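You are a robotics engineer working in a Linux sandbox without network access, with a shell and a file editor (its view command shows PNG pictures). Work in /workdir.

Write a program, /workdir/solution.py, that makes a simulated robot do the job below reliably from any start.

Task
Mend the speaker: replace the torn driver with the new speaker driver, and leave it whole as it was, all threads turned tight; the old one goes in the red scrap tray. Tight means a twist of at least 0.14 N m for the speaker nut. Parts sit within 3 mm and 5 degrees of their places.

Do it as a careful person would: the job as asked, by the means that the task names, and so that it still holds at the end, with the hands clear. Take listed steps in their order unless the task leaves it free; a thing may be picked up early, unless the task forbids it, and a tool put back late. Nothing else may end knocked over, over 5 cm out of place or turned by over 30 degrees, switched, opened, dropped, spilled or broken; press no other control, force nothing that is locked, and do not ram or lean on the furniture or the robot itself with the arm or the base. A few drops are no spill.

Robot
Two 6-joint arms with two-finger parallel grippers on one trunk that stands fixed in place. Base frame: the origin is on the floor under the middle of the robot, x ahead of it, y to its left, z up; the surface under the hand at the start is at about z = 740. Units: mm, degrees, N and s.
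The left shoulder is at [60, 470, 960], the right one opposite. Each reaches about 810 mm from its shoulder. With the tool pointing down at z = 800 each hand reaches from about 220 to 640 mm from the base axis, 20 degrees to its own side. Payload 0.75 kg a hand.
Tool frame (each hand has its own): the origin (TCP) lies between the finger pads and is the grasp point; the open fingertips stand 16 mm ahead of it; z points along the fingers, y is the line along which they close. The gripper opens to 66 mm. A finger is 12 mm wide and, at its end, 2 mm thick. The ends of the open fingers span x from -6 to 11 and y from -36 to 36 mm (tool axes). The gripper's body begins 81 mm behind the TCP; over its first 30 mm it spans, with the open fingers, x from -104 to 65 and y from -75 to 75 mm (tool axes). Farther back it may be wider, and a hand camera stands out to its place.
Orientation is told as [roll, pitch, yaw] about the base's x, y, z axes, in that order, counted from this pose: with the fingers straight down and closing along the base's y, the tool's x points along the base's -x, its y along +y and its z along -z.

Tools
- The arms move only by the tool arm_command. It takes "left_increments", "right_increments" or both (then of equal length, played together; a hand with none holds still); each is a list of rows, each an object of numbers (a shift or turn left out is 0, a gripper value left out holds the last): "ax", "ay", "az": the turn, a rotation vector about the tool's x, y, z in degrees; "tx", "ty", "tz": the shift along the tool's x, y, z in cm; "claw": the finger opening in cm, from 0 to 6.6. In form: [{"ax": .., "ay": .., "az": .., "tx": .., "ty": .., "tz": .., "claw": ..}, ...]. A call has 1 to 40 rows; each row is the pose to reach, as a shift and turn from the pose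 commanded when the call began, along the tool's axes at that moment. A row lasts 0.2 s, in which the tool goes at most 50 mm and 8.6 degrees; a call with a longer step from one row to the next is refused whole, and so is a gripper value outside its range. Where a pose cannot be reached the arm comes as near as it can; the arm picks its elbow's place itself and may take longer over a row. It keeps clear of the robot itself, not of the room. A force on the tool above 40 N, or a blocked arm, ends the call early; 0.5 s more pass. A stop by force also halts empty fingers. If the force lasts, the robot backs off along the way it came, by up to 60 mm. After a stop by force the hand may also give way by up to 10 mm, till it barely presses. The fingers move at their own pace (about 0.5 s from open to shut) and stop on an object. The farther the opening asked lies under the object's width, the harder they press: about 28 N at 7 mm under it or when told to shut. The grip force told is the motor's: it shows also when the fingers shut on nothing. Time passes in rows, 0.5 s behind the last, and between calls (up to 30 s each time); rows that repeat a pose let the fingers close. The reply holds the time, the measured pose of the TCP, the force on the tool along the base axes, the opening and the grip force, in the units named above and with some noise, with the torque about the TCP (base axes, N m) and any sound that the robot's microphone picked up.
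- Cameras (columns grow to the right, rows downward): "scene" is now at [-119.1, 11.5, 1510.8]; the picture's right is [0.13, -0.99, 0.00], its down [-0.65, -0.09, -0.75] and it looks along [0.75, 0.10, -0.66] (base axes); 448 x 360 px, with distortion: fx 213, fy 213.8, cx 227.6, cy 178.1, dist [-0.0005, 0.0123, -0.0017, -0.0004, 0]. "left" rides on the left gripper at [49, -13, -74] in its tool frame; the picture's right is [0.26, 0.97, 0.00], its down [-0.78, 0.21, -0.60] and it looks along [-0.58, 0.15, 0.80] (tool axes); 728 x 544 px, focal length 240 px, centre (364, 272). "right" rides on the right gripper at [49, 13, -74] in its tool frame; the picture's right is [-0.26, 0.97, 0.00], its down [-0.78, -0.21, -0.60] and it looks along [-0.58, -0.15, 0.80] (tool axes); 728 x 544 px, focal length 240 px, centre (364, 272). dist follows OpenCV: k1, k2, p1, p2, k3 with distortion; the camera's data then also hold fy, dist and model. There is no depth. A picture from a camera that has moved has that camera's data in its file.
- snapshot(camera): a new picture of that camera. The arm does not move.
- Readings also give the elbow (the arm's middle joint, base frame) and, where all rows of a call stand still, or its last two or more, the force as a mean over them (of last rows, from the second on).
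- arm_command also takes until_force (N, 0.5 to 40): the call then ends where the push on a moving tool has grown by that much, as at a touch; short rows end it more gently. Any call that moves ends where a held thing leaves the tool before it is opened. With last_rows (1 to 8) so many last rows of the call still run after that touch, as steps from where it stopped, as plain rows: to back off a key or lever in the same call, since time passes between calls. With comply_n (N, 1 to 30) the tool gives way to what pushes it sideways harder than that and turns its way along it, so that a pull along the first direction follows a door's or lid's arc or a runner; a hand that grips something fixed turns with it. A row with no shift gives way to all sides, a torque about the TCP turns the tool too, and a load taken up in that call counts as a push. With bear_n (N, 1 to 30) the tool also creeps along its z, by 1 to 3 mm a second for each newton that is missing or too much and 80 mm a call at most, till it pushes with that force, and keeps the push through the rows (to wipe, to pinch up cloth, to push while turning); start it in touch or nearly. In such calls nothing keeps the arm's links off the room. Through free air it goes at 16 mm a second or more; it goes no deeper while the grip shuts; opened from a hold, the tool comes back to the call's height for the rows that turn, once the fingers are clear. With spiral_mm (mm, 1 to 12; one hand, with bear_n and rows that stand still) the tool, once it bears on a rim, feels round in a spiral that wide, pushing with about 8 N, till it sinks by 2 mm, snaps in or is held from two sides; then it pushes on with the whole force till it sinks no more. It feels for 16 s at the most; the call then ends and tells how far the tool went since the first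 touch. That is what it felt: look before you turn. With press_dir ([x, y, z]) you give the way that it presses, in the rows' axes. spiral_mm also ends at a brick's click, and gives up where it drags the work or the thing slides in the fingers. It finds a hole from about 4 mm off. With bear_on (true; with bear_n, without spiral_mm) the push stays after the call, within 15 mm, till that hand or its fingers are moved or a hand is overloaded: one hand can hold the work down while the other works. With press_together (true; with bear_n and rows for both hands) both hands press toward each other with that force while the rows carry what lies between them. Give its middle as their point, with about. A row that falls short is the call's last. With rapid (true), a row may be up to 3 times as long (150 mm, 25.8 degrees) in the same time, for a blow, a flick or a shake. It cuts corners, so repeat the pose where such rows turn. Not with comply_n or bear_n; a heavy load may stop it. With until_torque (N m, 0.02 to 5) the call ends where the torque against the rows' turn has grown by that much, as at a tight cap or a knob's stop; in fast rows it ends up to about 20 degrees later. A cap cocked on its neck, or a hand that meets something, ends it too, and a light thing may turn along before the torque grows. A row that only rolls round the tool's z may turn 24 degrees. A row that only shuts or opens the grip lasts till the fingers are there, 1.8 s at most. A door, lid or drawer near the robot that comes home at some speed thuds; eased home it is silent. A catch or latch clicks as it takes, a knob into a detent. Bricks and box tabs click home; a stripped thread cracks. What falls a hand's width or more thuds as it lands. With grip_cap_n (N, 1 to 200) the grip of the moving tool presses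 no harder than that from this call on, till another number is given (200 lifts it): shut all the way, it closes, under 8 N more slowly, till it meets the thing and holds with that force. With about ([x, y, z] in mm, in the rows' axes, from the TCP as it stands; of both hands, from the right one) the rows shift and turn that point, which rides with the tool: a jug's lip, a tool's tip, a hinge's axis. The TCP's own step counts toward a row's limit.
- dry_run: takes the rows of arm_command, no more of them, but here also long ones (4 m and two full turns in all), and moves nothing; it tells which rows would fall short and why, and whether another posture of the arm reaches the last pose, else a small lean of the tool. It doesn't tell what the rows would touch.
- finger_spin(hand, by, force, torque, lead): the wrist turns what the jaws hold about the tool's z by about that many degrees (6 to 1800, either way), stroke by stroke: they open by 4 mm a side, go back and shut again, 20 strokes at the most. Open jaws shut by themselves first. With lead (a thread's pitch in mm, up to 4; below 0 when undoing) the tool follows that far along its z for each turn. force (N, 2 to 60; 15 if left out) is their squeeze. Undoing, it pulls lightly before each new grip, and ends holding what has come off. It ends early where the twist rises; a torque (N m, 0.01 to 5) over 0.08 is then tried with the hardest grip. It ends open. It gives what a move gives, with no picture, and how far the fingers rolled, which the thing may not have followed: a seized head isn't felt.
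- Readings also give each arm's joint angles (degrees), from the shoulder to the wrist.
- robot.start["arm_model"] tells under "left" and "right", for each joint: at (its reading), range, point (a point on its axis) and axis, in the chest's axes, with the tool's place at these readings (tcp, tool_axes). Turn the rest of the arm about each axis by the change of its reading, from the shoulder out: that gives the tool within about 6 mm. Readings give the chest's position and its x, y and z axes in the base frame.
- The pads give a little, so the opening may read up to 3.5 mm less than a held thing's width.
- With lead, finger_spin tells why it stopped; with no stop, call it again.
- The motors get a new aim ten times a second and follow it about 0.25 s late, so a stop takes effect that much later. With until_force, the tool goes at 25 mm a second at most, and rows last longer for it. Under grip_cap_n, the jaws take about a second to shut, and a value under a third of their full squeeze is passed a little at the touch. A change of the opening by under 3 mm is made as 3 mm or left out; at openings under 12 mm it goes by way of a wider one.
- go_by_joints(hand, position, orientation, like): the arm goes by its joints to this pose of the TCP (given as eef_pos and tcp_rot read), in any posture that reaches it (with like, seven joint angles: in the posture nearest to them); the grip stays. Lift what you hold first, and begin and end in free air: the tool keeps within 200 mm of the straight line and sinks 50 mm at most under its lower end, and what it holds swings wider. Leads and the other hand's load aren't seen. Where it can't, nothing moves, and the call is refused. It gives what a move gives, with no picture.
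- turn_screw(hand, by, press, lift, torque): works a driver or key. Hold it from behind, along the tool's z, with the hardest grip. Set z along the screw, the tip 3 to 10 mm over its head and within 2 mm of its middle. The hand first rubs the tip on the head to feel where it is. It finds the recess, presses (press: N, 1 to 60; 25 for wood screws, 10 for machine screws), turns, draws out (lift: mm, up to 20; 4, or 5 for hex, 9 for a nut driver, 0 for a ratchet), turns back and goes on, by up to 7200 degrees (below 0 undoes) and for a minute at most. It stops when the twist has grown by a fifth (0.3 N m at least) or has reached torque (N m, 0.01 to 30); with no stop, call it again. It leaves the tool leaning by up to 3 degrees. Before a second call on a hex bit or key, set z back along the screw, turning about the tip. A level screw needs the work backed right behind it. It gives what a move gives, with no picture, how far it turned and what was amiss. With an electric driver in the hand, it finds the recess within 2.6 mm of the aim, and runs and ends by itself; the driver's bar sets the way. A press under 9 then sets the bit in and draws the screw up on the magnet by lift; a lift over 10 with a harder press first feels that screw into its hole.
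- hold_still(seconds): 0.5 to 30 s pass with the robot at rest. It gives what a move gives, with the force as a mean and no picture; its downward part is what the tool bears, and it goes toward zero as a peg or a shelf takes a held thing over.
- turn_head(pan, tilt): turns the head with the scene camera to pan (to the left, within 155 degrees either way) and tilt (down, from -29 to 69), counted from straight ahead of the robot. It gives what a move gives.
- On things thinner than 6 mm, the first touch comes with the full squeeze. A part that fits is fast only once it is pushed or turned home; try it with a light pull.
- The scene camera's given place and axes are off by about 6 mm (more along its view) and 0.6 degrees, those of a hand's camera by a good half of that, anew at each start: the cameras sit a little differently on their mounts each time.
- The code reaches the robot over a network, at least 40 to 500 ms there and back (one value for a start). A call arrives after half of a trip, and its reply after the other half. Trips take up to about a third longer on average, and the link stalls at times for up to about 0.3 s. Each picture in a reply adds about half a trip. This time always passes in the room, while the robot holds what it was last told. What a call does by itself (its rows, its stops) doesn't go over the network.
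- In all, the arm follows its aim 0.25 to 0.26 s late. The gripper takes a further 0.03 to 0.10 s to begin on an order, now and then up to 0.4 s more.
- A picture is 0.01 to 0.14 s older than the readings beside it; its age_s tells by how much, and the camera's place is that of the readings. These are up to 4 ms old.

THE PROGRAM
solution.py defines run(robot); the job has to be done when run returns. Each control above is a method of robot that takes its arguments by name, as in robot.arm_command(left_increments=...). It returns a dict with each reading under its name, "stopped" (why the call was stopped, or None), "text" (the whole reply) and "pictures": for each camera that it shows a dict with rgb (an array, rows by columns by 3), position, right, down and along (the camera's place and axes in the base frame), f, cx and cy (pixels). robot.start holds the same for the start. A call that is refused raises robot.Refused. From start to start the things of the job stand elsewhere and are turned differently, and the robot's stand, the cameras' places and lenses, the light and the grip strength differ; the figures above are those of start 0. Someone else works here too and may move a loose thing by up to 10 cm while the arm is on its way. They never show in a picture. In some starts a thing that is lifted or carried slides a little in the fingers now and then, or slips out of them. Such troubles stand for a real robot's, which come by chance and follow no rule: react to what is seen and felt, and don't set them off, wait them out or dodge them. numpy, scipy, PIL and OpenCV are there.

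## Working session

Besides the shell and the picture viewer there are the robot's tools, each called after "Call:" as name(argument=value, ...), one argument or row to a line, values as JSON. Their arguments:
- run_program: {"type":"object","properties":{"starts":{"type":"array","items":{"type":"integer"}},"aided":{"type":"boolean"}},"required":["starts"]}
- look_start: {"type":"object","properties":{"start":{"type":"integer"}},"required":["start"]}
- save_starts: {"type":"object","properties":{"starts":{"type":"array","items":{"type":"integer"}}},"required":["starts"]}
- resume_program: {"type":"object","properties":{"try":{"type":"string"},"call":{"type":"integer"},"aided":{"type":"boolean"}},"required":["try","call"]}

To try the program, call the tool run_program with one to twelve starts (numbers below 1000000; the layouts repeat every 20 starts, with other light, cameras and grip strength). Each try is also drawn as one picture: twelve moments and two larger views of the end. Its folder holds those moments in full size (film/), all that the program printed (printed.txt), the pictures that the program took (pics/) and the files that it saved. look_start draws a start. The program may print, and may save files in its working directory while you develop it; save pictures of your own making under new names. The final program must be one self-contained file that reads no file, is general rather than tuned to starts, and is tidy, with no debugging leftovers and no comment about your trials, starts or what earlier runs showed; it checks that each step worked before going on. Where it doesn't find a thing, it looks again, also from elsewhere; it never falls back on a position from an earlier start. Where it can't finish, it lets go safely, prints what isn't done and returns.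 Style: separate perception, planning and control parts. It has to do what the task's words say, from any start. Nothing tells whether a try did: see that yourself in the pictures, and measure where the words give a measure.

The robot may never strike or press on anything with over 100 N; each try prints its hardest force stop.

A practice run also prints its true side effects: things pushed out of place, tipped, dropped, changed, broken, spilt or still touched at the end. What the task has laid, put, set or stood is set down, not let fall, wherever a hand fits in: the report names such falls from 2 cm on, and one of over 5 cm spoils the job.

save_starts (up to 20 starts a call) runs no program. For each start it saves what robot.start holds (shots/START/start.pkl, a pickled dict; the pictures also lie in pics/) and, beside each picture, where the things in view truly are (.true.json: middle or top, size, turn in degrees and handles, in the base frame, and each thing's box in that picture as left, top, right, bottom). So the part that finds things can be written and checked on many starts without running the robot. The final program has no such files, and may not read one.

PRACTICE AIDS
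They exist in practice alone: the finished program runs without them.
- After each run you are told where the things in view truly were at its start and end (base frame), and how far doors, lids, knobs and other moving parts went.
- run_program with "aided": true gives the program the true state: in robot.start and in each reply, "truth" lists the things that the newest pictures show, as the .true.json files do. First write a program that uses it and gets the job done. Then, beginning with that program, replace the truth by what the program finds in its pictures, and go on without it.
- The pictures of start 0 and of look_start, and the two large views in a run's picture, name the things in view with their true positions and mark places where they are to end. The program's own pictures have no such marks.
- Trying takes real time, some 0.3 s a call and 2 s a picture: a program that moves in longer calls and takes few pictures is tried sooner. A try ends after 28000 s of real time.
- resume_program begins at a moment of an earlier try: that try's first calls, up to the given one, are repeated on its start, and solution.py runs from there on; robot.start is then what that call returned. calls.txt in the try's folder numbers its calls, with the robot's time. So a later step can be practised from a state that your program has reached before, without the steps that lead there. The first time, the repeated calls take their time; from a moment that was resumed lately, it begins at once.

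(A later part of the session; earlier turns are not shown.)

```bash
cd /workdir; cat src/24_fit.py src/26_survey.py src/28_sight.py
```

```text
# =============================================================================
# Perception: finding a part in a picture
# =============================================================================

BOARD_COLOUR = np.array([120.0, 155.0, 134.0])


def ramp(values, low, high):
    return np.clip((values - low) / (high - low), 0, 1)


def board_colour(rgb):
    """The green board's colour in this picture, or None if too little of it shows."""
    pixels = rgb[::4, ::4].reshape(-1, 3) + 1.0
    u, v = np.log(pixels[:, 1] / pixels[:, 0]), np.log(pixels[:, 2] / pixels[:, 1])
    green = pixels[(u - v > 0.2) & (u > 0.08) & (u < 0.7) & (v < 0.08) & (pixels[:, 1] > 45)]
    if len(green) < 120:
        return None
    return np.median(green / green[:, 1:2], axis=0) * np.percentile(green[:, 1], 65)


def colour_layers(rgb, board):
    """How much each pixel looks like each of the parts' materials."""
    level = np.log(rgb * (BOARD_COLOUR / board).astype(np.float32) + 4)
    u, v = level[..., 1] - level[..., 0], level[..., 2] - level[..., 1]
    lit = ramp(level.max(axis=2), 2.9, 3.4)
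    return np.dstack([
        ramp(np.hypot(u - 0.25, v + 0.14), 0.08, 0.24),
        ramp(u, 0.3, 0.6) * ramp(v, -0.17, -0.05) * lit,
        1.6 * level.mean(axis=2),
        ramp(-v, 0.3, 0.8) * ramp(u, -0.7, -0.5) * lit,
        ramp(-u, 0.1, 0.4) * ramp(-v, 0.1, 0.35) * lit,
        ramp(-u, 0.4, 0.8) * ramp(v, -0.45, -0.25) * lit]).astype(np.float32)


class View:
    """One picture, with the camera's pose and the solids that ride with the camera, posed in its frame."""

    def __init__(self, picture, camera, board, screens=()):
        self.lens, self.camera, self.screens = Lens(picture), camera, list(screens)
        rgb = picture["rgb"]
        if "dist" in picture:
            given = np.array([[picture["f"], 0, picture["cx"]], [0, picture["fy"], picture["cy"]], [0, 0, 1]])
            wanted = np.array([[picture["f"], 0, picture["cx"]], [0, picture["f"], picture["cy"]], [0, 0, 1]])
            rgb = cv2.undistort(rgb, given, np.array(picture["dist"], float), None, wanted)
        self.rgb = cv2.GaussianBlur(rgb.astype(np.float32), (0, 0), 0.8)
        self.light = cv2.GaussianBlur(rgb.astype(np.float32) ** 2.2, (0, 0), 0.8)
        self.layers = colour_layers(self.rgb, board)

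    def project(self, points):
        return self.lens.project(self.camera, points)

    def shows(self, points, screens=()):
        """Which of these points lie in the picture with nothing before them."""
        seen = self.lens.inside(self.project(points)) & (self.camera.local(points)[:, 2] > 15)
        for solid, pose in [(solid, self.camera @ pose) for solid, pose in self.screens] + list(screens):
            seen &= ~solid.hides(pose, self.camera.p, points)
        return seen

    def layer_at(self, points, layer):
        """A colour layer's values at these points; NaN outside the picture."""
        pixels = self.project(points)
        index = np.clip(np.rint(pixels).astype(int), 0, self.lens.size - 1)
        return np.where(self.lens.inside(pixels, 0), self.layers[index[..., 1], index[..., 0], layer], np.nan)

    def clear(self, points):
        """A quick test for many points: does the sight to the table there pass the fingers?"""
        if not hasattr(self, "open_sight"):
            grid = np.dstack(np.meshgrid(*(np.arange(4, n + 8, 8) for n in self.lens.size)))
            far = 130 * self.lens.rays(Pose(), grid.reshape(-1, 2))
            hidden = [solid.hides(pose, np.zeros(3), far) for solid, pose in self.screens]
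            self.open_sight = ~np.any(hidden + [np.zeros(len(far), bool)], axis=0).reshape(grid.shape[:2])
        index = np.clip(self.project(points).astype(int), 0, self.lens.size - 1) // 8
        return self.open_sight[index[..., 1], index[..., 0]]


class Match:
    """An outline laid on a picture: its pose, how many edge points showed and which share of them fit.

    What the edges alone say about a step s from that pose: they cost s.weight.s - 2 pull.s.
    """

    def __init__(self, pose, count=0, share=0.0, weight=None, pull=None):
        self.pose, self.count, self.share, self.weight, self.pull = pose, count, share, weight, pull

    @property
    def merit(self):
        return self.share * self.count / (self.count + 6)


def rough_scores(view, outline, pose, steps, reach):
    """How well the outline suits the colours when the pose is moved by each of the steps."""
    axes = Rotation.from_rotvec(steps[:, 3:], degrees=True).as_matrix() @ pose.R
    origins = pose.p + steps[:, :3]
    high, low = (np.einsum("kij,nj->kni", axes, points, optimize=True) + origins[:, None] for points in (
        outline.points + outline.high * np.minimum(outline.depth, reach)[:, None],
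        outline.points + outline.low * reach))
    contrast = np.clip(view.layer_at(high, outline.layer) - view.layer_at(low, outline.layer), -1, 1)
    seen = outline.faces(np.einsum("kji,kj->ki", axes, view.camera.p - origins))
    seen &= np.isfinite(contrast) & view.clear(low)
    return np.where(seen, contrast, 0).sum(axis=1) / (seen.sum(axis=1) + 0.12 * len(outline))


def rough_poses(view, outline, pose, spread, keep=3):
    """The likeliest few poses within a covariance, by drawing many and breeding the best."""
    rng = np.random.default_rng(0)
    outline = outline[::max(1, len(outline) // 90)]
    values, vectors = np.linalg.eigh(spread)
    root = vectors * np.sqrt(np.maximum(values, 0))
    size = np.abs(outline.points).max()
    effect = np.linalg.norm(root * np.repeat([1, np.radians(size)], 3)[:, None], axis=0) + 1e-9
    pixel = np.linalg.norm(pose.p - view.camera.p) / view.lens.f
    reach = float(np.clip(effect.max(), 2.0, max(min(outline.depth.max(), 12.0), 2 * pixel)))
    draws = rng.normal(size=(int(np.clip(300 * effect.max() / reach, 300, 6000)), 6)) * 1.4
    draws[0] = 0
    while True:
        scores = rough_scores(view, outline, pose, draws @ root.T, reach) - 0.004 * (draws ** 2).sum(axis=1)
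        best = []
        for draw in draws[np.argsort(-scores)[:200]]:
            if all(np.abs((draw - other) * effect).max() > reach for other in best):
                best.append(draw)
        if reach <= max(2.0, 1.5 * pixel):
            return [pose.moved(root @ draw) for draw in best[:keep]]
        parents = np.repeat(best[:12], 70, axis=0)
        draws = np.vstack([best[:12], parents + rng.normal(size=parents.shape) * np.minimum(0.6 * reach / effect, 0.7)])
        reach *= 0.65


def edge_shifts(view, outline, pose, reach, screens):
    """Looks across each visible edge point: the points, their normals in the picture,
    how far off the edge lies along these and whether there is one."""
    outline = outline[outline.faces(pose.local(view.camera.p))]
    outline = outline[view.shows(pose.apply(outline.points), screens)]
    if len(outline) == 0:
        return np.zeros((0, 3)), np.zeros((0, 2)), np.zeros(0), np.zeros(0, bool)
    pixels, along, inward, outward = (view.project(pose.apply(outline.points + 0.1 * way))
                                      for way in (0, outline.tangents, outline.high, outline.low))
    along = unit(along - pixels)
    normals = along[:, ::-1] * [-1, 1]
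    normals *= np.sign(((outward - inward) * normals).sum(axis=1))[:, None]

    def across(image, places):
        spots = pixels[:, None] + places[..., None] * normals[:, None]
        return sum(sample(image, spots + k * along[:, None]) for k in (-1, 0, 1)) / 3

    places = np.arange(-reach - 2, reach + 2.01, 0.5)
    layers = np.concatenate([across(view.layers[..., k:k + 3].copy(), places) for k in (0, 3)], axis=2)
    profiles = layers[np.arange(len(outline)), :, outline.layer]
    falls = np.minimum(profiles[:, :-6] - profiles[:, 6:], 1.2) * (1 - 0.3 * (places[3:-3] / reach) ** 2)
    shifts, strength = peaks(falls, places[3:-3])
    near = np.arange(-2.5, 2.6, 0.5)
    colours = across(view.light, shifts[:, None] + near)
    extra, _ = peaks(np.linalg.norm(colours[:, 4:] - colours[:, :-4], axis=2), near[2:-2])
    return pose.apply(outline.points), normals, shifts + extra, strength > 0.16


def refine(view, outline, pose, prior, spread, screens):
    """Draws a pose onto the edges in the picture."""
    stiffness = np.linalg.inv(spread + 1e-4 * np.eye(6))
    for reach in (7, 5, 3, 2.5, 2.5):
        points, normals, shifts, found = edge_shifts(view, outline, pose, reach, screens)
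        if found.sum() < 6:
            return Match(pose)
        pixels = view.project(points)
        ways = list(np.eye(3)) + [np.radians(np.cross(axis, points - pose.p)) for axis in np.eye(3)]
        slopes = np.array([((view.project(points + 0.01 * way) - pixels) * normals).sum(axis=1) for way in ways]).T * 100
        trust = found * min(1.0, 40 / found.sum()) / 0.4 ** 2
        step = np.zeros(6)
        for scale in np.array([3.0, 1.5, 1.0, 1.0]) * reach / 5:
            weights = trust / (1 + ((slopes @ step - shifts) / scale) ** 2)
            weight, pull = slopes.T @ (slopes * weights[:, None]), slopes.T @ (weights * shifts)
            step = np.linalg.solve(weight + stiffness, pull - stiffness @ prior.step_to(pose))
        pose = pose.moved(step)
    fitting = found & (np.abs(slopes @ step - shifts) < 1.0)
    return Match(pose, len(points), float(fitting.mean()), weight, pull - weight @ step)


def find(view, outline, pose, spread, screens=()):
    """The best match of an outline near a pose. The spread is a covariance of steps, or six
    standard deviations; screens are the solids, with their poses, that may hide some of it."""
    spread = np.diag(np.square(spread)) if np.ndim(spread) == 1 else spread
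    matches = [refine(view, outline, start, pose, spread, screens)
               for start in [pose] + rough_poses(view, outline, pose, spread)]
    return max(matches, key=lambda match: match.merit)


def sweep(view, thing, centre, radius, screens, keep=5):
    """The likeliest few places for a thing that stands level with centre, within radius of it."""
    outline = thing.outline[::max(1, len(thing.outline) // 50)]
    reach = min(0.45 * thing.half[1], 13.0)
    line = np.arange(-radius, radius + 1, 1.2 * reach)
    shifts = np.array([(x, y, 0.0) for x in line for y in line if np.hypot(x, y) <= radius])
    shifts = shifts[view.shows(centre.p + shifts + UP * thing.height, screens)]
    yaws = [0.0] if thing.round else np.arange(-90.0, 90.0, 10.0)
    steps = np.array([np.r_[shift, 0, 0, yaw] for yaw in yaws for shift in shifts]).reshape(-1, 6)
    scores = np.concatenate([rough_scores(view, outline, centre, steps[k:k + 3000], reach)
                             for k in range(0, len(steps), 3000)] or [[]])
    best = []
    for step in steps[np.argsort(-scores)[:400]]:
        if all(np.linalg.norm(step[:2] - other[:2]) > 1.5 * thing.half[1] for other in best):
            best.append(step)
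    return [centre.moved(step) for step in best[:keep]]


# =============================================================================
# Perception: keeping track of the things and of the arms' misreading
# =============================================================================

MISREADING = np.array([1.5, 1.5, 2.0, 3.0, 3.0, 2.5])    # of each joint, in degrees
DRIFT = np.array([0.012, 0.015, 0.015, 0.02, 0.02, 0.015])  # its change over a degree of travel
LEVEL = [0, 1, 5]                                        # the steps open to a thing that stands
FIT_ERROR = np.array([0.25, 0.25, 0.6, 0.4, 0.4, 0.1])   # of a match, at the thing's top


class Survey:
    """A Kalman filter over each joint's misreading and each standing thing's x, y and yaw.

    Things stand level on known heights, so each look at one also tells how the arm is misread.
    """

    def __init__(self, hands, things):
        self.hands, self.things = hands, things
        self.slots = {hand: 6 * k + np.arange(6) for k, hand in enumerate(hands)}
        self.slots.update({thing: 6 * len(hands) + 3 * k + np.arange(3) for k, thing in enumerate(things)})
        self.doubt = np.diag(np.r_[np.tile(MISREADING ** 2, len(hands)), np.zeros(3 * len(things))])
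        self.postures = {hand: hand.q.copy() for hand in hands}

    def follow(self, hand):
        """Allows for the misreading having changed with the posture."""
        travel = np.abs(hand.q - self.postures[hand])
        travel[1:5] += 0.5 * travel[1:5].max()
        slot = self.slots[hand]
        self.doubt[slot, slot] += DRIFT ** 2 * travel
        self.postures[hand] = hand.q.copy()

    def carried(self, hand, point):
        """The step that each degree of misreading gives to a point that rides with the hand."""
        tool, jacobian = hand.chain.forward(hand.q + hand.offset)
        jacobian[:3] += np.radians(np.cross(jacobian[3:].T, point - tool.p).T)
        slopes = np.zeros((6, len(self.doubt)))
        slopes[:, self.slots[hand]] = jacobian
        return slopes

    def apparent(self, hand, thing):
        """How each unknown moves the thing as the hand's camera sees it."""
        slopes = -self.carried(hand, thing.pose.p)
        slopes[LEVEL, self.slots[thing]] = 1.0
        return slopes

    def spread(self, hand, thing):
        """The covariance of the step from where the camera should see the thing to where it does."""
        slopes, errors = self.apparent(hand, thing), np.diag(FIT_ERROR)
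        errors[:3, 3:] = np.radians(np.cross(errors[3:, 3:], -0.8 * thing.height * UP).T)
        return slopes @ self.doubt @ slopes.T + errors @ errors.T

    def place(self, thing, pose, error, hand=None):
        """Starts a thing afresh at a pose, which may have been told by a hand."""
        thing.pose = Pose.level(pose.p, pose.yaw)
        change = np.eye(len(self.doubt))
        change[self.slots[thing]] = self.carried(hand, pose.p)[LEVEL] if hand else 0.0
        self.doubt = change @ self.doubt @ change.T
        self.loosen(thing, error)

    def loosen(self, thing, error):
        """Allows for the thing having shifted by about error mm, and turned to match."""
        slot = self.slots[thing]
        self.doubt[slot, slot] += np.square([error, error, 0.0 if thing.round else min(0.7 * error, 20.0)])

    def learn(self, hand, thing, match):
        """Takes in a match from the picture that this hand has just taken."""
        seen = hand.pose.inverse() @ match.pose
        total = np.zeros(len(self.doubt))
        for _ in range(3):
            slopes = self.apparent(hand, thing)
            step = thing.pose.step_to(hand.pose @ seen) + slopes @ total
            gain = self.doubt @ slopes.T @ np.linalg.inv(np.eye(6) + match.weight @ self.spread(hand, thing))
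            change = gain @ (match.weight @ step + match.pull) - total
            self.shift(change)
            total += change
        self.doubt -= gain @ match.weight @ slopes @ self.doubt
        self.doubt = (self.doubt + self.doubt.T) / 2

    def shift(self, change):
        for hand in self.hands:
            hand.offset = hand.offset + change[self.slots[hand]]
        for thing in self.things:
            if thing.pose is not None:
                x, y, yaw = change[self.slots[thing]]
                thing.pose = thing.pose.moved(np.array([x, y, 0, 0, 0, yaw]))


# =============================================================================
# Perception: looking
# =============================================================================

FAIR, SURE = 0.5, 0.72      # merits of a match: enough where a thing is expected, and anywhere
REGION = Pose((450.0, 0.0, 0.0))


class Sight:
    """Takes pictures and keeps the survey up to date with them."""

    def __init__(self, robot, survey, kit):
        self.robot, self.survey, self.kit = robot, survey, kit
        self.mounts = {hand: fit_mount(hand.side, robot.start["pictures"][hand.side], hand.opening)
                       for hand in survey.hands}
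        self.boards = {}

    def picture(self, camera):
        reply = self.robot.snapshot(camera=camera)
        picture = reply["pictures"][camera]
        board = board_colour(picture["rgb"])
        if board is not None:
            self.boards[camera] = board
        return reply, picture, self.boards.get(camera, BOARD_COLOUR)

    def overview(self):
        """A view of the scene camera."""
        _, picture, board = self.picture("scene")
        u, _, v = np.linalg.svd(np.c_[picture["right"], picture["down"], picture["along"]])
        return View(picture, Pose(picture["position"], u @ v), board)

    def spot(self, view, thing, level):
        """Looks for a thing in a view of the scene camera, and enters its rough place."""
        screens = self.kit.screens(thing)
        matches = [find(view, thing.outline, pose, [7, 7, 1, 0.3, 0.3, 0 if thing.round else 6], screens)
                   for pose in sweep(view, thing, REGION.raised(level).spun(90), 520, screens)]
        best = max(matches, key=lambda match: match.merit, default=Match(None))
        note("SPOT", thing.name, [(m.pose.p[:2].round(), round(m.pose.yaw), m.count, round(m.share, 2)) for m in matches])  # DBG
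        if best.merit >= FAIR:
            self.survey.place(thing, Pose.level([*best.pose.p[:2], level], best.pose.yaw), 15.0)
        return best.merit >= FAIR

    def view(self, hand):
        """A view of a hand's camera."""
        reply, picture, board = self.picture(hand.side)
        hand.absorb(reply)
        self.survey.follow(hand)
        if self.mounts[hand][1] < 0.7 and hand.held is None:
            self.mounts[hand] = max(self.mounts[hand], fit_mount(hand.side, picture, hand.opening), key=lambda fit: fit[1])
        mount = self.mounts[hand][0]
        view = View(picture, hand.pose @ mount, board, [(solid, mount.inverse()) for solid in finger_solids(hand.opening)])
        view.raw = (picture, hand.q.copy(), reply.get("truth"))  # DBG
        return view

    def in_sight(self, hand, view, thing):
        """Poses the view by what is known now; returns what may hide the thing in it."""
        view.camera = hand.pose @ self.mounts[hand][0]
        held = [(hand.held.solid, hand.pose @ hand.hold)] if hand.held else []
        return self.kit.screens(thing) + held

    def observe(self, hand, view, thing, radius=130.0):
        """Looks for a standing thing where it should be, then round about; tells whether it was found."""
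        screens, spread = self.in_sight(hand, view, thing), self.survey.spread(hand, thing)
        match = find(view, thing.outline, thing.pose, spread, screens)
        if match.merit < SURE and radius:
            wider = spread + np.diag(np.square([8, 8, 0, 0, 0, 0 if thing.round else 6]))
            others = [find(view, thing.outline, pose, wider, screens)
                      for pose in sweep(view, thing, thing.pose, radius, screens)]
            match = max([match] + [other for other in others if other.merit > max(SURE, match.merit + 0.1)],
                        key=lambda one: one.merit)
        step = thing.pose.step_to(match.pose)
        surprise = step @ np.linalg.solve(spread, step)
        show(view, hand, thing, thing.outline, match, screens, f"step {step.round(1)} surprise {surprise:.0f}")  # DBG
        if match.merit < FAIR:
            return False
        if surprise > 40:
            self.survey.place(thing, Pose.level([*match.pose.p[:2], thing.pose.p[2]], match.pose.yaw), 20.0, hand)
        self.survey.learn(hand, thing, match)
        verify(view, hand, thing)  # DBG
        return True

    def look(self, hand, thing, radius=130.0):
        return self.observe(hand, self.view(hand), thing, radius)

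    def inspect(self, hand, view):
        """Finds how the held thing lies in the fingers; tells whether it was found."""
        view.camera = self.mounts[hand][0]
        best = Match(hand.hold)
        for spread in ([1.2, 0.3, 1.2, 0.7, 1.5, 0.7], [6, 0.5, 6, 1.5, 10, 1.5]):
            match = find(view, hand.held.outline, hand.hold, spread)
            best = match if match.merit > best.merit + 0.08 else best
            if best.merit > SURE:
                break
        show(view, hand, hand.held, hand.held.outline, best, (), f"held {hand.hold.step_to(best.pose).round(1)}")  # DBG
        if best.merit >= FAIR:
            hand.hold = best.pose
        return best.merit >= FAIR

    def part_error(self, hand, view, part):
        """How far a seated part lies from its seat: a step in the speaker's axes; None if it does not show."""
        screens = self.in_sight(hand, view, self.kit.speaker)
        seat = self.kit.speaker.pose @ part.seat
        outline = part.outline[part.outline.layer != SOLID] if part is not self.kit.grille else part.outline
        match = find(view, outline, seat, [2.5, 2.5, 6, 3, 3, 0 if part.round else 2], screens)
        error = (seat.step_to(match.pose).reshape(2, 3) @ seat.R).ravel()
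        show(view, hand, part, outline, match, screens, f"part {error.round(1)}")  # DBG
        return error if match.merit >= FAIR else None

    def torn_well(self, hand, view):
        """Along the open speaker, where the torn driver sits; None if neither well shows it."""
        self.in_sight(hand, view, self.kit.speaker)
        merits = {x: find(view, TORN_TOP.at(x, DRIVER_SEAT), self.kit.speaker.pose, [2, 2, 1, 0.5, 0.5, 1]).merit
                  for x in (-WELL_X, WELL_X)}
        note("WELLS", merits)  # DBG
        best = max(merits, key=merits.get)
        return best if merits[best] > max(FAIR, merits[-best] + 0.2) else None
```

```bash
cd /workdir; cat src/30_plan.py src/40_control.py; cat dev/env.py dev/e4.py dev/show.py
```

```text
# =============================================================================
# Planning: where things go
# =============================================================================

WORK_PLACE = (355.0, 95.0)      # both hands reach the speaker here
RELAY_PLACE = (345.0, -45.0)    # and a driver here
UPRIGHT_REACH, LEANING_REACH = 565.0, 650.0
CELL = 5.0


class Bench:
    """Where there is room on the board, from a view of the scene camera."""

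    def __init__(self, view, kit):
        self.kit = kit
        x, y = np.meshgrid(np.arange(200, 680, CELL), np.arange(-330, 600, CELL), indexing="ij")
        self.cells = np.dstack([x, y, np.full(x.shape, BOARD)])
        green = cv2.medianBlur(np.uint8(view.layer_at(self.cells, SOLID) < 0.5), 5)
        _, labels, stats, _ = cv2.connectedComponentsWithStats(green)
        if len(stats) < 2:
            raise Trouble("the work board was not found")
        green = labels == 1 + stats[1:, cv2.CC_STAT_AREA].argmax()
        board = cv2.fillConvexPoly(np.zeros(x.shape, np.uint8), cv2.convexHull(np.argwhere(green)[:, ::-1].astype(np.int32)), 1)
        hidden = ~view.shows(self.cells.reshape(-1, 3), kit.screens(kit.tray)).reshape(x.shape)
        free = cv2.morphologyEx(np.uint8(green | hidden), cv2.MORPH_CLOSE, np.ones((15, 15), np.uint8)) & board
        self.free = free & np.roll(free, -6, axis=0)    # keeps off what stands at the back

    def covered(self, footprints):
        """The cells under any of these things at these poses."""
        cover = np.zeros(self.free.shape, bool)
        for thing, pose in footprints:
            cover |= (np.abs(pose.local(self.cells)[..., :2]) <= thing.half + CELL / 2).all(axis=2)
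        return np.uint8(cover)

    def place(self, thing, near, reaches, footprints=None, yaws=(90.0,), margin=24.0):
        """The free place for a thing that is nearest to a point and within reach of the given hands."""
        if footprints is None:
            footprints = [(other, other.pose) for other in self.kit.standing(thing)]
        cost = np.linalg.norm(self.cells[..., :2] - near, axis=2)
        for hand, reach in reaches.items():
            distance = np.linalg.norm((self.cells - hand.chain.shoulder)[..., :2], axis=2)
            cost[(distance > reach) | (distance < 260)] = np.inf
        places = []
        for rank, yaw in enumerate(yaws):
            half = thing.half[::-1] if yaw else thing.half
            on_board, in_the_way = (np.ones(2 * np.ceil((half + extra) / CELL).astype(int) + 1, np.uint8) for extra in (5, margin))
            fits = cv2.erode(self.free, on_board, borderValue=0) > cv2.dilate(self.covered(footprints), in_the_way)
            costs = np.where(fits, cost + 40 * rank, np.inf)
            places.append((costs.min(), yaw, self.cells.reshape(-1, 3)[costs.argmin()]))
        lowest, yaw, point = min(places, key=lambda place: place[0])
        return Pose.level(point, yaw) if np.isfinite(lowest) else None


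def work_footprints(kit, work):
    """What has to be clear for opening the speaker: its way to the work place,
    the lane of the hand that holds it down, and room for the grille."""
    step = kit.speaker.pose.step_to(work)
    way = [kit.speaker.pose.moved(step * share) for share in np.linspace(0, 1, 12)]
    lane = [work @ Pose((-170, y, 0)) for y in (-50, 0, 50)]
    return [(kit.speaker, pose) for pose in way + lane + [work @ Pose((0, -90, 0))]]


def skyline(kit, start, end):
    """The height of what stands near the way between two points."""
    way = np.linspace(start, end, 20)
    tops = [thing.pose.p[2] + thing.height for thing in kit.standing()
            if thing.solid.gaps(thing.pose, way * [1, 1, 0] + UP * (thing.pose.p[2] + 1)).min() < 130]
    return max(tops + [BOARD + DRIVER_HEIGHT])


# =============================================================================
# Planning: how things are gripped
# =============================================================================

PAD = 10.0      # how far ahead of the TCP the fingertips bear on a thing
BODY_POINTS = np.array([(x, y, -81) for x in np.linspace(-104, 65, 8) for y in np.linspace(-75, 75, 7)]
                       + [(x, y, -68) for x in (35, 62) for y in (-25, 0, 25)])


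def grip_pose(thing, spin=0.0, lean=0.0):
    """The tool's pose in the frame of a thing that it grips."""
    tool = tool_pose(UP * thing.grip_z, spin, lean)
    return tool.shifted(-PAD * tool.R[:, 2])


def opening_for(thing):
    return min(OPEN, thing.width + 16.0)


def finger_points(opening):
    corners = np.vstack(FINGER_PARTS) + [0, opening / 2, 0]
    points = ((corners[:, None] + corners[None]) / 2).reshape(-1, 3)
    return np.vstack([points, points * MIRROR])


def grip_effort(kit, hand, thing, place, grip):
    """How far the wrist has to roll for a grip on a thing at a place; infinite if it cannot be done."""
    tool = place @ grip
    if max(np.linalg.norm(hand.chain.wrist(tool.raised(rise))) for rise in (0, 70)) > 592:
        return np.inf
    points = tool.apply(np.vstack([BODY_POINTS, finger_points(opening_for(thing))]))
    obstacles = [other for other in kit.standing(thing, kit.tray) if other.solid.gaps(other.pose, place.p + UP) > 0]
    if (thing.solid.gaps(place, tool.apply(BODY_POINTS)).min() < 3
            or any(other.solid.gaps(other.pose, points).min() < 6 for other in obstacles)):
        return np.inf
    q = hand.chain.posture(tool)
    return abs(q[5]) if hand.chain.slack(q) > 10 else np.inf


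class Carry:
    """A plan to take a thing somewhere: the hand, its grip in the thing's frame and the thing's pose at the end."""

    def __init__(self, hand, thing, grip, target):
        self.hand, self.thing, self.grip, self.target = hand, thing, grip, target


def plan_carry(kit, thing, choices, into_speaker=False):
    """A carry by the first choice of hand and target that can be done, or None.

    On the speaker the hand stands upright, with its camera looking along it.
    """
    source = kit.where(thing)
    spins = range(0, 360, 30) if thing.round else (0, 180)
    leans = (0,) if thing.seated or into_speaker else (0, 15, 30) if thing.round else (0, 10, -10, 20, -20)
    for hand, target in choices:
        for lean in leans if target else ():
            take, give = ({spin: grip_effort(kit, hand, thing, place, grip_pose(thing, spin, lean))
                           for spin in ((0,) if fixed else spins)}
                          for place, fixed in ((source, thing.seated), (target, into_speaker)))
            effort, first, last = min(((take[a] + give[b], a, b) for a in take for b in give if thing.round or a == b))
            if np.isfinite(effort):
                return Carry(hand, thing, grip_pose(thing, first, lean), target.spun(last - first))
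    return None


# =============================================================================
# Control: one arm
# =============================================================================

OPEN = 66.0
JOINT_PLAY = np.array([0.25, 0.62, 0.22, 0.14, 0.10, 0.22])      # degrees that friction holds a joint back
JOINT_STIFFNESS = np.radians([60, 200, 180, 70, 55, 20])         # N m a degree
QUIVER_PHASES = np.radians([0, 90, 90, 180, 270, 45])


def eased(count):
    """Shares of a way that start and end gently."""
    shares = np.arange(1, count + 1) / count
    return 0.5 * shares + 0.5 * shares ** 2 * (3 - 2 * shares)


class Hand:
    """Moves one arm. Poses given to it are true ones: it allows for the joints' misreading,
    for their friction and for their giving way under a load."""

    def __init__(self, robot, side):
        self.robot, self.side = robot, side
        self.chain = Chain(robot.start, side)
        self.q = np.array(robot.start[side + "_joint angles"], float)[Chain.JOINTS]
        self.offset = np.zeros(6)   # true joint angles less the read ones
        self.lag = np.zeros(6)      # commanded joint angles less the read ones
        self.lift = 0.0             # upward force that the hand is to exert
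        self.held = None            # the thing in the fingers
        self.hold = None            # and its pose in the tool's frame
        self.absorb(robot.start)

    def absorb(self, reply):
        """Takes over the readings of a reply."""
        side = self.side
        axes = Rotation.from_euler("xyz", reply[side + "_tcp_rot"], degrees=True).as_matrix()
        rough = np.array(reply[side + "_joint angles"], float)[Chain.JOINTS]
        exact = self.chain.solve(Pose(reply[side + "_eef_pos"], axes @ TOOL_DOWN), rough)
        q = rough if exact is None or np.abs(exact - rough).max() > 1.0 else exact
        self.lag = self.lag - (q - self.q)
        self.q = q
        self.opening = float(reply[side + "_grip_width"])
        self.force = np.array(reply[side + "_force"], float)
        self.torque = np.array(reply[side + "_ft_torque"], float)
        self.stopped, self.text = reply["stopped"], reply["text"]

    @property
    def pose(self):
        return self.chain.pose(self.q + self.offset)

    def sag(self, q):
        """The lag with which the joints exert the wanted upward force."""
        return np.degrees(self.chain.forward(q)[1][2]) * self.lift / 1000 / JOINT_STIFFNESS

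    def rows(self, commands, opening=None):
        """Rows for arm_command that lead through these commanded joint angles."""
        start = self.chain.pose(self.q + self.lag).inverse()
        rows = []
        for q in commands:
            step = start @ self.chain.pose(q)
            row = dict(zip(("tx", "ty", "tz", "ax", "ay", "az"),
                           map(float, np.r_[step.p / 10, turn_vector(step.R)])))
            if opening is not None:
                row["claw"] = float(np.clip(opening, 0, OPEN)) / 10
            rows.append(row)
        return rows

    def spaced(self, commands):
        """Splits steps that are too long for one row."""
        result, last = [], self.q + self.lag
        for q in commands:
            step = self.chain.pose(last).step_to(self.chain.pose(q))
            count = int(max(np.linalg.norm(step[:3]) / 44, np.linalg.norm(step[3:]) / 7.8,
                            np.abs(q - last).max() / 12)) + 1
            if np.abs(q - last)[:5].max() < 1e-6:
                count = int(abs(q[5] - last[5]) / 23) + 1
            result += [last + (q - last) * k / count for k in range(1, count + 1)]
            last = q
        return result

    def send(self, commands, opening=None, free=False, **options):
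        """Plays commanded joint angles; free tells that the hand meets nothing. False if it was stopped."""
        commands = self.spaced(commands)
        for first in range(0, len(commands), 40):
            part = commands[first:first + 40]
            reply = self.robot.arm_command(**{self.side + "_increments": self.rows(part, opening)}, **options)
            self.lag = part[-1] - self.q
            self.absorb(reply)
            note(f"  {self.side[0]} t={reply['time']} n={len(part)} p={self.pose.p.round(1)} lag={self.lag.round(1)} F={self.force} T={self.torque} w={self.opening} {options} {extra(reply)}")  # DBG
            if self.stopped or free:
                sag = self.sag(self.q)
                self.lag = sag + np.clip(self.lag - sag, -JOINT_PLAY, JOINT_PLAY)
            if self.stopped:
                break
        return not self.stopped

    def path(self, goal, pace):
        """Read joint angles along the straight way to a pose, about pace mm apart."""
        start, q = self.pose, self.q + self.offset
        near = np.abs(start.step_to(goal)).max() < 15
        end = self.chain.solve(goal, q) if near else self.chain.posture(goal)
        if self.chain.slack(end) < 0:
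            raise Trouble(f"the {self.side} hand cannot reach {goal.p.round()}")
        count = int(np.ceil(1.3 * max(np.linalg.norm(goal.p - start.p) / pace, np.abs(end - q).max() / 7, 0.5)))
        path = []
        for share in eased(count):
            seed = q + (end - q) * share
            straight = self.chain.solve(Pose(start.p + (goal.p - start.p) * share, self.chain.pose(seed).R), seed)
            usable = self.chain.slack(straight) > 0 and np.abs(straight - seed).max() < 40
            path.append((straight if usable else seed) - self.offset)
        return path

    def led(self, path):
        """Commands that make the joints follow a path: each leads by its friction's play."""
        commands, last, lead = [], self.q, self.lag - self.sag(self.q)
        for q in path:
            moving = np.abs(q - last) > 0.03
            lead, last = np.where(moving, np.sign(q - last) * JOINT_PLAY, lead), np.where(moving, q, last)
            commands.append(q + self.sag(q) + lead)
        return commands

    def quivering(self, path, strengths):
        """Commands that shake the joints along a path, so that their friction does not hold them back."""
        return [q + self.sag(q) + strength * JOINT_PLAY * np.sin(np.pi / 2 * k + QUIVER_PHASES)
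                for k, (q, strength) in enumerate(zip(path, strengths))]

    def move(self, goal, pace=30.0, opening=None, free=True):
        """Goes straight to a pose."""
        return self.send(self.led(self.path(goal, pace)), opening, free)

    def settle(self, goal, tolerance=0.6, tries=5):
        """Works off what is left to a pose in free air; returns the sideways error."""
        for _ in range(tries):
            error = self.pose.step_to(goal)
            if np.linalg.norm(error[:2]) < tolerance and abs(error[2]) < 2 * tolerance \
                    and np.linalg.norm(error[3:]) < tolerance:
                break
            self.move(goal, 10.0)
        return float(np.linalg.norm(self.pose.step_to(goal)[:2]))

    def grip(self, opening, **options):
        """Moves the fingers alone."""
        self.send([self.q + self.lag] * 2, opening, **options)
import glob,os,pickle,json,sys,time
os.chdir('/tmp')
for _f in sorted(glob.glob('/workdir/src/[1-9]*.py')): exec(compile(open(_f).read(),_f,'exec'))
os.chdir('/workdir')
def note(*a): print(*a)
np.set_printoptions(precision=2,suppress=True,linewidth=220)
def start(i): return pickle.load(open(f'/workdir/shots/{i}/start.pkl','rb'))
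def truths(i):
    d={}
    for c in ['scene','left','right']:
        for t in json.load(open(f'/workdir/shots/{i}/pics/000_{c}.true.json'))['things']: d[t['name']]=t
    return d
def dots(im,uv,col,r=1):
    for q in np.asarray(uv).reshape(-1,2):
        if np.abs(q).max()<3000: cv2.circle(im,(int(q[0]*8),int(q[1]*8)),int(8*r),col,-1,cv2.LINE_AA,3)
def grid(ims,cols,out,sc=1.0):
    ims=[cv2.resize(i,None,fx=sc,fy=sc,interpolation=cv2.INTER_AREA if sc<1 else cv2.INTER_CUBIC) if sc!=1 else i for i in ims]
    while len(ims)%cols: ims.append(ims[0]*0)
    cv2.imwrite(out,np.vstack([np.hstack(ims[i:i+cols]) for i in range(0,len(ims),cols)]))
def mkview(d,offset=None,chain=None):
    tool=chain.pose(d['q']+(d['offset'] if offset is None else offset));m=Pose(*d['mount'])
    b=board_colour(d['pic']['rgb'])
    v=View(d['pic'],tool@m,b,[(s,m.inverse()) for s in finger_solids(d['w'])]);v.tool=tool;return v
def draw(v,outline,m,im=None,screens=(),sc=1):
    if im is None:
        im=np.clip(v.rgb[:,:,::-1],0,255).astype(np.uint8).copy()
        if sc!=1: im=cv2.resize(im,None,fx=sc,fy=sc,interpolation=cv2.INTER_CUBIC)
    P,n,s,f=edge_shifts(v,outline,m.pose,2.5,screens)
    if len(P):
        uv=(v.project(P)+.5)*sc-.5;ok=f&(np.abs(s)<1);dots(im,uv[ok],(0,255,0),1);dots(im,uv[f&~ok],(0,200,255),1);dots(im,uv[~f],(0,0,255),1)
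    return im
def run(robot):
    L=Hand(robot,'left');rng=np.random.default_rng(0)
    base=tool_pose([365,110,900],90)
    L.move(base)
    def err(g): return g.step_to(L.pose)
    def report(name,E):
        E=np.array(E);print(name,'mean',E.mean(0),'rms',np.sqrt((E**2).mean(0)),'lat',np.sort(np.hypot(E[:,0],E[:,1])).round(1))
    q0=L.q.copy()
    # creep and true centre
    for A in (1.6,2.2):
        E=[]
        for i in range(8):
            g=base.shifted(rng.uniform(-4,4,3));q=L.path(g,10)[-1];n=20
            L.send(L.quivering([q]*n,np.linspace(A,0.4,n))+[q]);E.append(np.r_[err(g),L.lag])
        E=np.array(E);print('decay',A,'mean',E.mean(0),'std',E.std(0))
    L.lag=L.lag-E[:,6:].mean(0)
    for name in('led','decay'):
        E=[];E2=[]
        for i in range(10):
            g=base.shifted(rng.uniform(-3,3,3));q=L.path(g,10)[-1]
            if name=='led': L.move(g,10,free=False)
            else: L.send(L.quivering([q]*12,np.linspace(1.8,0.6,12))+[q])
            E.append(err(g));L.absorb(robot.hold_still(seconds=3));E2.append(err(g))
        report(name,E);report(name+' later',E2)
    # quiver amplitude
    q=L.path(base,10)[-1]
    for A in(1.0,1.5,2.0):
        P=[]
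        for n in(9,10,11,12):
            L.send(L.quivering([q]*n,[A]*n));P.append(err(base)[:3])
        print('amp',A,np.array(P).round(1).tolist())
    # descents
    for name,A in(('led',0),('quiver',1.3),('quiver',1.8)):
        E=[]
        for i in range(6):
            g=base.shifted(rng.uniform(-3,3,3));L.move(g.raised(8),10,free=False);q=L.path(g.raised(8),10)[-1]
            L.send(L.quivering([q]*12,np.linspace(1.8,0.6,12))+[q])
            if name=='led': L.move(g,3,free=False)
            else:
                p=L.path(g,1.3);p+=[p[-1]]*8;L.send(L.quivering(p,np.r_[[A]*(len(p)-8),np.linspace(A,0.5,8)])+[p[-1]])
            E.append(err(g))
        report('descent '+name+str(A),E)
import pickle,sys,cv2,numpy as np
# show.py data.pkl cols scale crop idx...
D=pickle.load(open(sys.argv[1]+'/data.pkl','rb'));cols=int(sys.argv[2]);sc=float(sys.argv[3]);crop=sys.argv[4]
ims=[]
for i in map(int,sys.argv[5:]):
    im=cv2.rotate(D[i]['pic']['rgb'][:,:,::-1].copy(),cv2.ROTATE_180)
    if crop!='-':
        a,b,c,d=map(int,crop.split(','));im=im[b:d,a:c]
    im=cv2.resize(im,None,fx=sc,fy=sc,interpolation=cv2.INTER_AREA if sc<1 else cv2.INTER_CUBIC)
    cv2.putText(im,f"{i} {D[i]['tag']}",(5,15),0,0.5,(0,255,255),1);ims.append(im)
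while len(ims)%cols: ims.append(ims[0]*0)
cv2.imwrite('/workdir/pics/a.png',np.vstack([np.hstack(ims[i:i+cols]) for i in range(0,len(ims),cols)]))
```

```bash
cd /workdir; cat dev/hack.py dev/e2.py dev/e3.py; ls runs; ls shots | head -30; cat shots/12/pics/000_scene.true.json | head -120
```

```text
from scipy.optimize import least_squares
from scipy.ndimage import map_coordinates
def camT(p):
    R=np.array([p['right'],p['down'],p['along']]).T;U,_,V=np.linalg.svd(R);return U@V,np.array(p['position'],float)
def proj(P,R,t,p):
    c=(P-t)@R;return c[:,:2]/c[:,2:3]*p['f']+[p['cx'],p['cy']],c[:,2]
def rrect(a,b,r,z,step=4):
    P=[];N=[]
    for sx,sy,a0 in((1,1,0),(-1,1,90),(-1,-1,180),(1,-1,270)):
        for an in np.radians(a0+np.array([15,45,75])):
            n=np.array([np.cos(an),np.sin(an),0]);P.append(np.array([sx*(a-r),sy*(b-r),z])+r*n);N.append(n)
    for s in(1,-1):
        for x in np.arange(-(a-r)+1,a-r,step):P.append([x,s*b,z]);N.append([0,s,0])
        for y in np.arange(-(b-r)+1,b-r,step/2):P.append([s*a,y,z]);N.append([s,0,0])
    P=np.array(P,float);N=np.array(N,float)
    return P,np.cross([0,0,1],N),N
def speaker_edges(eye,r=6):
    P=[];T=[]
    for z,alls in((838,1),(796,0),(750,0)):
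        p,t,n=rrect(90,28,r,z);vis=((eye-p)*n).sum(1)/np.linalg.norm(eye-p,axis=1)
        k=(vis<-0.02)|(vis>.1) if alls else vis>.12
        P.append(p[k]);T.append(t[k])
    return np.vstack(P),np.vstack(T)
def sample0(img,uv):
    return cv2.remap(img,uv[...,0].astype(np.float32),uv[...,1].astype(np.float32),cv2.INTER_LINEAR,borderMode=cv2.BORDER_REPLICATE)
def search(img,uv,n,rng):
    s=np.arange(-rng-1,rng+1.01,.5)
    tt=np.c_[-n[:,1],n[:,0]]
    pr=sum(sample0(img,uv[:,None]+s[None,:,None]*n[:,None]+k*tt[:,None]) for k in(-1,0,1))/3
    g=np.linalg.norm(pr[:,4:]-pr[:,:-4],axis=2);s=s[2:-2]
    i=np.clip(g.argmax(1),1,len(s)-2);k=np.arange(len(i))
    a,b,c=g[k,i-1],g[k,i],g[k,i+1]
    return s[i]+.5*np.clip(.5*(a-c)/np.minimum(a-2*b+c,-1e-9),-1,1),b
def fit_closed(p,c,yaw,draw=None,r=6):
    img=np.sqrt(cv2.GaussianBlur(p['rgb'].astype(np.float32),(0,0),.8)/255)
    R,t=camT(p);Ro=Rotation.from_euler('z',yaw,degrees=True).as_matrix();o=np.r_[c[:2],0]
    R=Ro.T@R;t=Ro.T@(t-o);piv=np.array([0,0,820.])
    g=p['rgb'].astype(float).max(2);dark=cv2.dilate((cv2.GaussianBlur(g,(0,0),1.5)<45).astype(np.uint8),np.ones((7,7)))
    def pose(x):
        d=Rotation.from_rotvec(x[3:],degrees=True).as_matrix();return d@R,d@(t-piv)+piv+x[:3]
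    def setup(x):
        Rc,tc=pose(x);P,T=speaker_edges(tc,r);uv,z=proj(P,Rc,tc,p);u2,_=proj(P+T*.1,Rc,tc,p)
        k=(z>5)&(uv[:,0]>3)&(uv[:,0]<724)&(uv[:,1]>3)&(uv[:,1]<540)
        k[k]=dark[uv[k,1].astype(int),uv[k,0].astype(int)]==0
        d=(u2-uv)[k];d/=np.linalg.norm(d,axis=1)[:,None]
        return P[k],uv[k],np.c_[-d[:,1],d[:,0]]
    best=None
    rs=np.random.RandomState(0)
    for tr in range(12):
        x=np.zeros(6) if tr==0 else rs.randn(6)*[5,5,3,2,2,2]
        for rng in(14,10,6,4,2.5,2):
            P,uv,n=setup(x);off,st=search(img,uv,n,rng);tg=uv+off[:,None]*n;w=np.clip(st/.05,0,1)
            f=lambda y:np.r_[((proj(P,*pose(y),p)[0]-tg)*n).sum(1)*w,y/[20,20,20,8,8,8]]
            x=least_squares(f,x,loss='cauchy',f_scale=max(.4,rng/5),max_nfev=10).x
        res=((proj(P,*pose(x),p)[0]-tg)*n).sum(1);sc=((np.abs(res)<.7)*w).mean()
        if best is None or sc>best[0]:best=(sc,x,np.median(np.abs(res)),P,res)
        if sc>.85:break
    sc,x,med,P,res=best
    Rc,tc=pose(x)
    if draw is not None:
        for q,e in zip(proj(P,Rc,tc,p)[0],res):cv2.circle(draw,(int(q[0]*8),int(q[1]*8)),8,(0,255,0) if abs(e)<.7 else (0,0,255),-1,cv2.LINE_AA,3)
    return Ro@Rc,Ro@tc+o,sc,med

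DATA=[]
def snap(H,tag=''):
    rep=H.robot.snapshot(camera=H.side);p=rep['pictures'][H.side]
    DATA.append(dict(tag=tag,side=H.side,pic=p,q=H.q.copy(),offset=H.offset.copy(),w=H.opening,truth=rep.get('truth'),mount=(H.mount.p,H.mount.R)))
    note('SNAP',len(DATA)-1,tag,H.side,things(rep));return p
def save(): pickle.dump(DATA,open('data.pkl','wb'))
def calib(H,sp,tag=''):
    p=dict(snap(H,tag));c=H.pose@H.mount
    p.update(right=c.R[:,0],down=c.R[:,1],along=c.R[:,2],position=c.p)
    Rc,tc,sc,med=fit_closed(p,sp.p,sp.yaw)
    T=Pose(tc,Rc)@H.mount.inverse();note('CAL',H.side,round(sc,2),H.pose.step_to(T))
    if sc>.5:
        q=H.q+H.offset;o=H.offset.copy()
        for k in range(6):
            t,J=H.chain.forward(H.q+o);W=np.array([1,1,1,3,3,3.])[:,None]*3
            o+=np.linalg.solve((J*W).T@(J*W)+np.eye(6)/9,(J*W).T@(W[:,0]*t.step_to(T))-(o-H.offset)/9)
        H.offset=o;note('  off',o,H.pose.step_to(T))
def setup(robot):
    L=Hand(robot,'left');R=Hand(robot,'right')
    for H in(L,R):H.mount=fit_mount(H.side,robot.start['pictures'][H.side],H.opening)[0]
    return L,R

def restore(robot,f):
    S=pickle.load(open(f,'rb'));st=dict(S['start']);st.update({k:v for k,v in robot.start.items() if k.startswith(('left_','right_'))})
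    class Rb:
        start=st
        def __getattr__(s,k): return getattr(robot,k)
    rb=Rb();HH=[]
    for side,(o,p,R,lag) in zip(('left','right'),S['H']):
        H=Hand(rb,side);H.offset=o;H.mount=Pose(p,R);HH.append(H)
    rep=robot.hold_still(seconds=.5)
    for H in HH:
        H.absorb(rep);H.lag=np.zeros(6)
    return HH[0],HH[1],Pose.level(*S['sp']),rep
def truepose(T,name,yaw):
    b=[t for t in T if t['name']==name][0]
    return Pose.level([*b['centre'][:2],0],yaw+wrap(b['yaw']-yaw,180))
def brief(robot,*names):
    return [t for t in things(robot.hold_still(seconds=.5)) if t[0] in names]
def roll(H,by,step=22,**k):
    n=int(np.ceil(abs(by)/step));c=H.q+H.lag
    return H.send([c+np.r_[0,0,0,0,0,by*i/n] for i in range(1,n+1)],free=False,**k)
def tr(H,name,near=None):
    T=[t for t in H.robot.snapshot(camera='scene')['truth']+H.robot.snapshot(camera=H.side)['truth'] if t['name']==name]
    if near is not None: T.sort(key=lambda t:np.linalg.norm(np.array(t['centre'][:2])-near[:2]))
    return np.array(T[0]['centre']),T[0]['yaw']
def spk(H):
    c,y=tr(H,'speaker body');return Pose.level([*c[:2],0],90+wrap(y-90,180))
def over(H,g,h=22,opening=None,tag=''):
    H.move(g.raised(h),opening=opening);H.settle(g.raised(h));snap(H,tag+'hover');H.move(g,10)
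def put(H,g,opening,tag=''):
    H.move(g.raised(90));snap(H,tag+'carry');H.move(g.raised(10));H.move(g.raised(-6),4,until_force=4);H.grip(opening);snap(H,tag+'put');H.move(g.raised(35));snap(H,tag+'left');H.move(g.raised(110));snap(H,tag+'high')
def where(H,name,near):
    T=[t for t in H.robot.hold_still(seconds=.5)['truth'] if t['name']==name]
    T.sort(key=lambda t:np.linalg.norm(np.array(t['centre'][:2])-near[:2]))
    return np.array(T[0]['centre']),T[0]['yaw'],T[0]['tilt']
def trial(H,name,target,g,h,offs,spiral=False,bear=6):
    """g: tool pose with the part seated; h: hover height"""
    for o in offs:
        gg=g.shifted(np.r_[o,0.]);H.move(gg.raised(h));H.settle(gg.raised(h));snap(H,'try')
        c0=where(H,name,target)
        if spiral:
            H.move(gg.raised(h-6),4)
            H.send([H.q+H.lag]*3,free=False,bear_n=bear,spiral_mm=5);note('   ',extra(dict(text=H.text)))
        else: H.move(gg.raised(-5),4,until_force=5)
        c=where(H,name,target);note('TRY',name,o,'hover',c0[0]-target,c0[1:],'end',c[0]-target,c[1:],'tcp',H.pose.p-g.p,H.force,brief(H.robot,'body'))
        H.lag=np.clip(H.lag,-1,1);H.move(Pose(H.pose.p*[1,1,0]+UP*(g.p[2]+h),g.R),10)
def run(robot):
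    try: job(robot)
    finally: save()
def job(robot):
    L,R=setup(robot)
    b=[t for t in robot.start['truth'] if t['name']=='speaker body'][0]
    sp=Pose.level([*b['centre'][:2],0],b['yaw']+180);yaw=sp.yaw
    L.swing(tool_pose([330,400,1000]))
    R.swing(tool_pose(sp.apply([-90,0,920]),yaw,15));calib(R,sp);calib(R,sp)
    hold=tool_pose(sp.apply([-55,0,779]),yaw,55)
    pre=hold.shifted(-hold.R[:,2]*70+UP*20)
    R.swing(pre);calib(R,sp)
    pre=hold.shifted(sp.R[:,0]*-60+UP*8)
    R.move(pre);calib(R,sp);R.settle(pre,1.0)
    L.swing(tool_pose(sp.apply([30,0,920]),yaw,0));calib(L,sp);calib(L,sp)
    pull=tool_pose(sp.apply([0,0,822]),yaw,-15)
    L.move(pull.raised(45));calib(L,sp);L.settle(pull.raised(45),1.0)
    R.move(hold,10);snap(R,'hold')
    R.grip(0);snap(R,'held')
    L.move(pull,10);snap(L,'pull');L.grip(0)
    K=np.radians([60,200,180,70,55,20.])
    def lagfor(H,F): return (H.chain.forward(H.q)[1][:3].T@F*(180/np.pi)/1000)/K
    r0=R.q.copy();dr=lagfor(R,-UP*22)
    R.send([r0+dr*k/6 for k in range(1,7)],free=False)
    l0=L.q.copy();dl=lagfor(L,UP)
    for k in range(8,40,3):
        L.send([l0+dl*k]*2,free=False)
        if 'pop' in L.text or L.pose.p[2]>828: break
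    L.sag=dl*1.0
    L.move(pull.raised(14),10);snap(R,'gap');L.move(pull.raised(70),10)
    R.send([r0+dr*k/4 for k in (3,2,1,0)],free=False);R.grip(66);R.move(pre,15);R.move(pre.raised(80));snap(R,'side')
    R.swing(tool_pose([330,-250,1000]))
    down=tool_pose(sp.apply([0,-110,776]),yaw,-15)
    L.move(down.raised(116));snap(L,'carry');L.move(down.raised(12));L.move(down.raised(-6),4,until_force=5);L.grip(66);L.sag*=0;L.move(down.raised(120));snap(L,'grille')
    for x,z in((0,930),(0,880),(70,900),(70,865),(-70,900),(-70,865)):
        L.move(tool_pose(sp.apply([x,0,z]),yaw));snap(L,'open')
    sp=truepose(DATA[-1]['truth'],'speaker body',yaw)
    pickle.dump(dict(start={k:v for k,v in robot.start.items() if k!='pictures'},H=[(H.offset,H.mount.p,H.mount.R,H.lag) for H in(L,R)],sp=(sp.p,sp.yaw)),open('/workdir/dev/state12.pkl','wb'))
    g=tool_pose(sp.apply([-70,0,838]),yaw)
    L.move(g.raised(22),opening=40);L.settle(g.raised(22));snap(L,'hover');L.move(g,10);snap(L,'atnut')
    for i in range(5):
        rep=robot.finger_spin(hand='left',by=-360,force=20,lead=-1.5);L.absorb(rep);note('SPIN',L.pose.p,L.pose.yaw,L.opening,L.q,extra(rep));snap(L,'spun')
        if L.opening<25 and L.squeeze>5: break
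def truepose(T,name,yaw):
    b=[t for t in T if t['name']==name][0]
    return Pose.level([*b['centre'][:2],0],yaw+wrap(b['yaw']-yaw,180))
def run(robot):
    try: job(robot)
    finally: save()
def job(robot):
    L,R,sp,rep=restore(robot,'/workdir/dev/state12.pkl')
    L.move(L.pose.raised(60))
    # left camera looks towards -y at the new driver, low
    for p,yaw,lean in (([393,365,800],-90,55),([393,360,785],-90,60),([393,342,800],-90,20),([392,290,780],-90,45)):
        L.swing(tool_pose(np.add(p,[0,0,130]),yaw,lean));L.move(tool_pose(p,yaw,lean));snap(L,'side');L.move(L.pose.raised(130))
    L.swing(tool_pose([330,420,1000]))
    sp=spk(L)
    for x,z,lean in ((-60,850,55),(-50,835,60),(-27,850,40),(-60,850,25),(-10,850,0)):
        g=tool_pose(sp.apply([x,0,z]),sp.yaw,lean)
        R.swing(g.raised(70));R.move(g);snap(R,'stud');R.move(g.raised(70))
002_start1
003_start0
004_start0
005_start0
005_start1
005_start2
006_start1
006_start3
006_start4
006_start6
006_start9
007_start4
008_start13
008_start19
008_start4
009_start4
010_start12
011_start12
012_start12
013_start12
014_start12
015_start12
016_start12
017_start12
018_start12
019_start12
019_start4
0
1
10
11
12
13
14
15
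16
17
18
19
2
3
4
5
6
7
8
9
{"time_s": 0.0, "things": [{"name": "speaker body", "centre": [326.0, 106.0, 789.0], "size": [180.0, 56.0, 79.0], "yaw": -88.0, "tilt": 0, "foot_top_z": [750.0, 829.0], "box": [175, 130, 219, 143]}, {"name": "speaker driver", "centre": [393.0, 342.0, 763.0], "size": [40.0, 40.0, 26.0], "yaw": -19.0, "tilt": 0, "foot_top_z": [750.0, 776.0], "box": [138, 119, 148, 128]}, {"name": "speaker grille", "centre": [326.0, 106.0, 817.0], "size": [180.0, 56.0, 42.0], "yaw": -88.0, "tilt": 0, "foot_top_z": [796.0, 838.0], "box": [172, 116, 219, 137]}, {"name": "red scrap tray", "top": [322.0, -188.0, 744.0], "size": [80.0, 90.0], "yaw": -74.0}, {"name": "scrap tray", "centre": [322.0, -188.0, 750.0], "size": [90.0, 100.0, 20.0], "yaw": -74.0, "tilt": 0, "foot_top_z": [740.0, 760.0], "box": [254, 121, 281, 147]}, {"name": "work board", "centre": [461.0, 208.0, 745.0], "size": [630.0, 550.0, 10.0], "yaw": -88.0, "tilt": 0, "foot_top_z": [740.0, 750.0], "box": [97, 70, 252, 163]}, {"name": "speaker leaflet", "centre": [635.0, 213.0, 883.0], "size": [420.0, 193.0, 265.0], "yaw": -88.0, "tilt": 0, "foot_top_z": [750.0, 1015.0], "box": [100, 7, 221, 101]}]}
```

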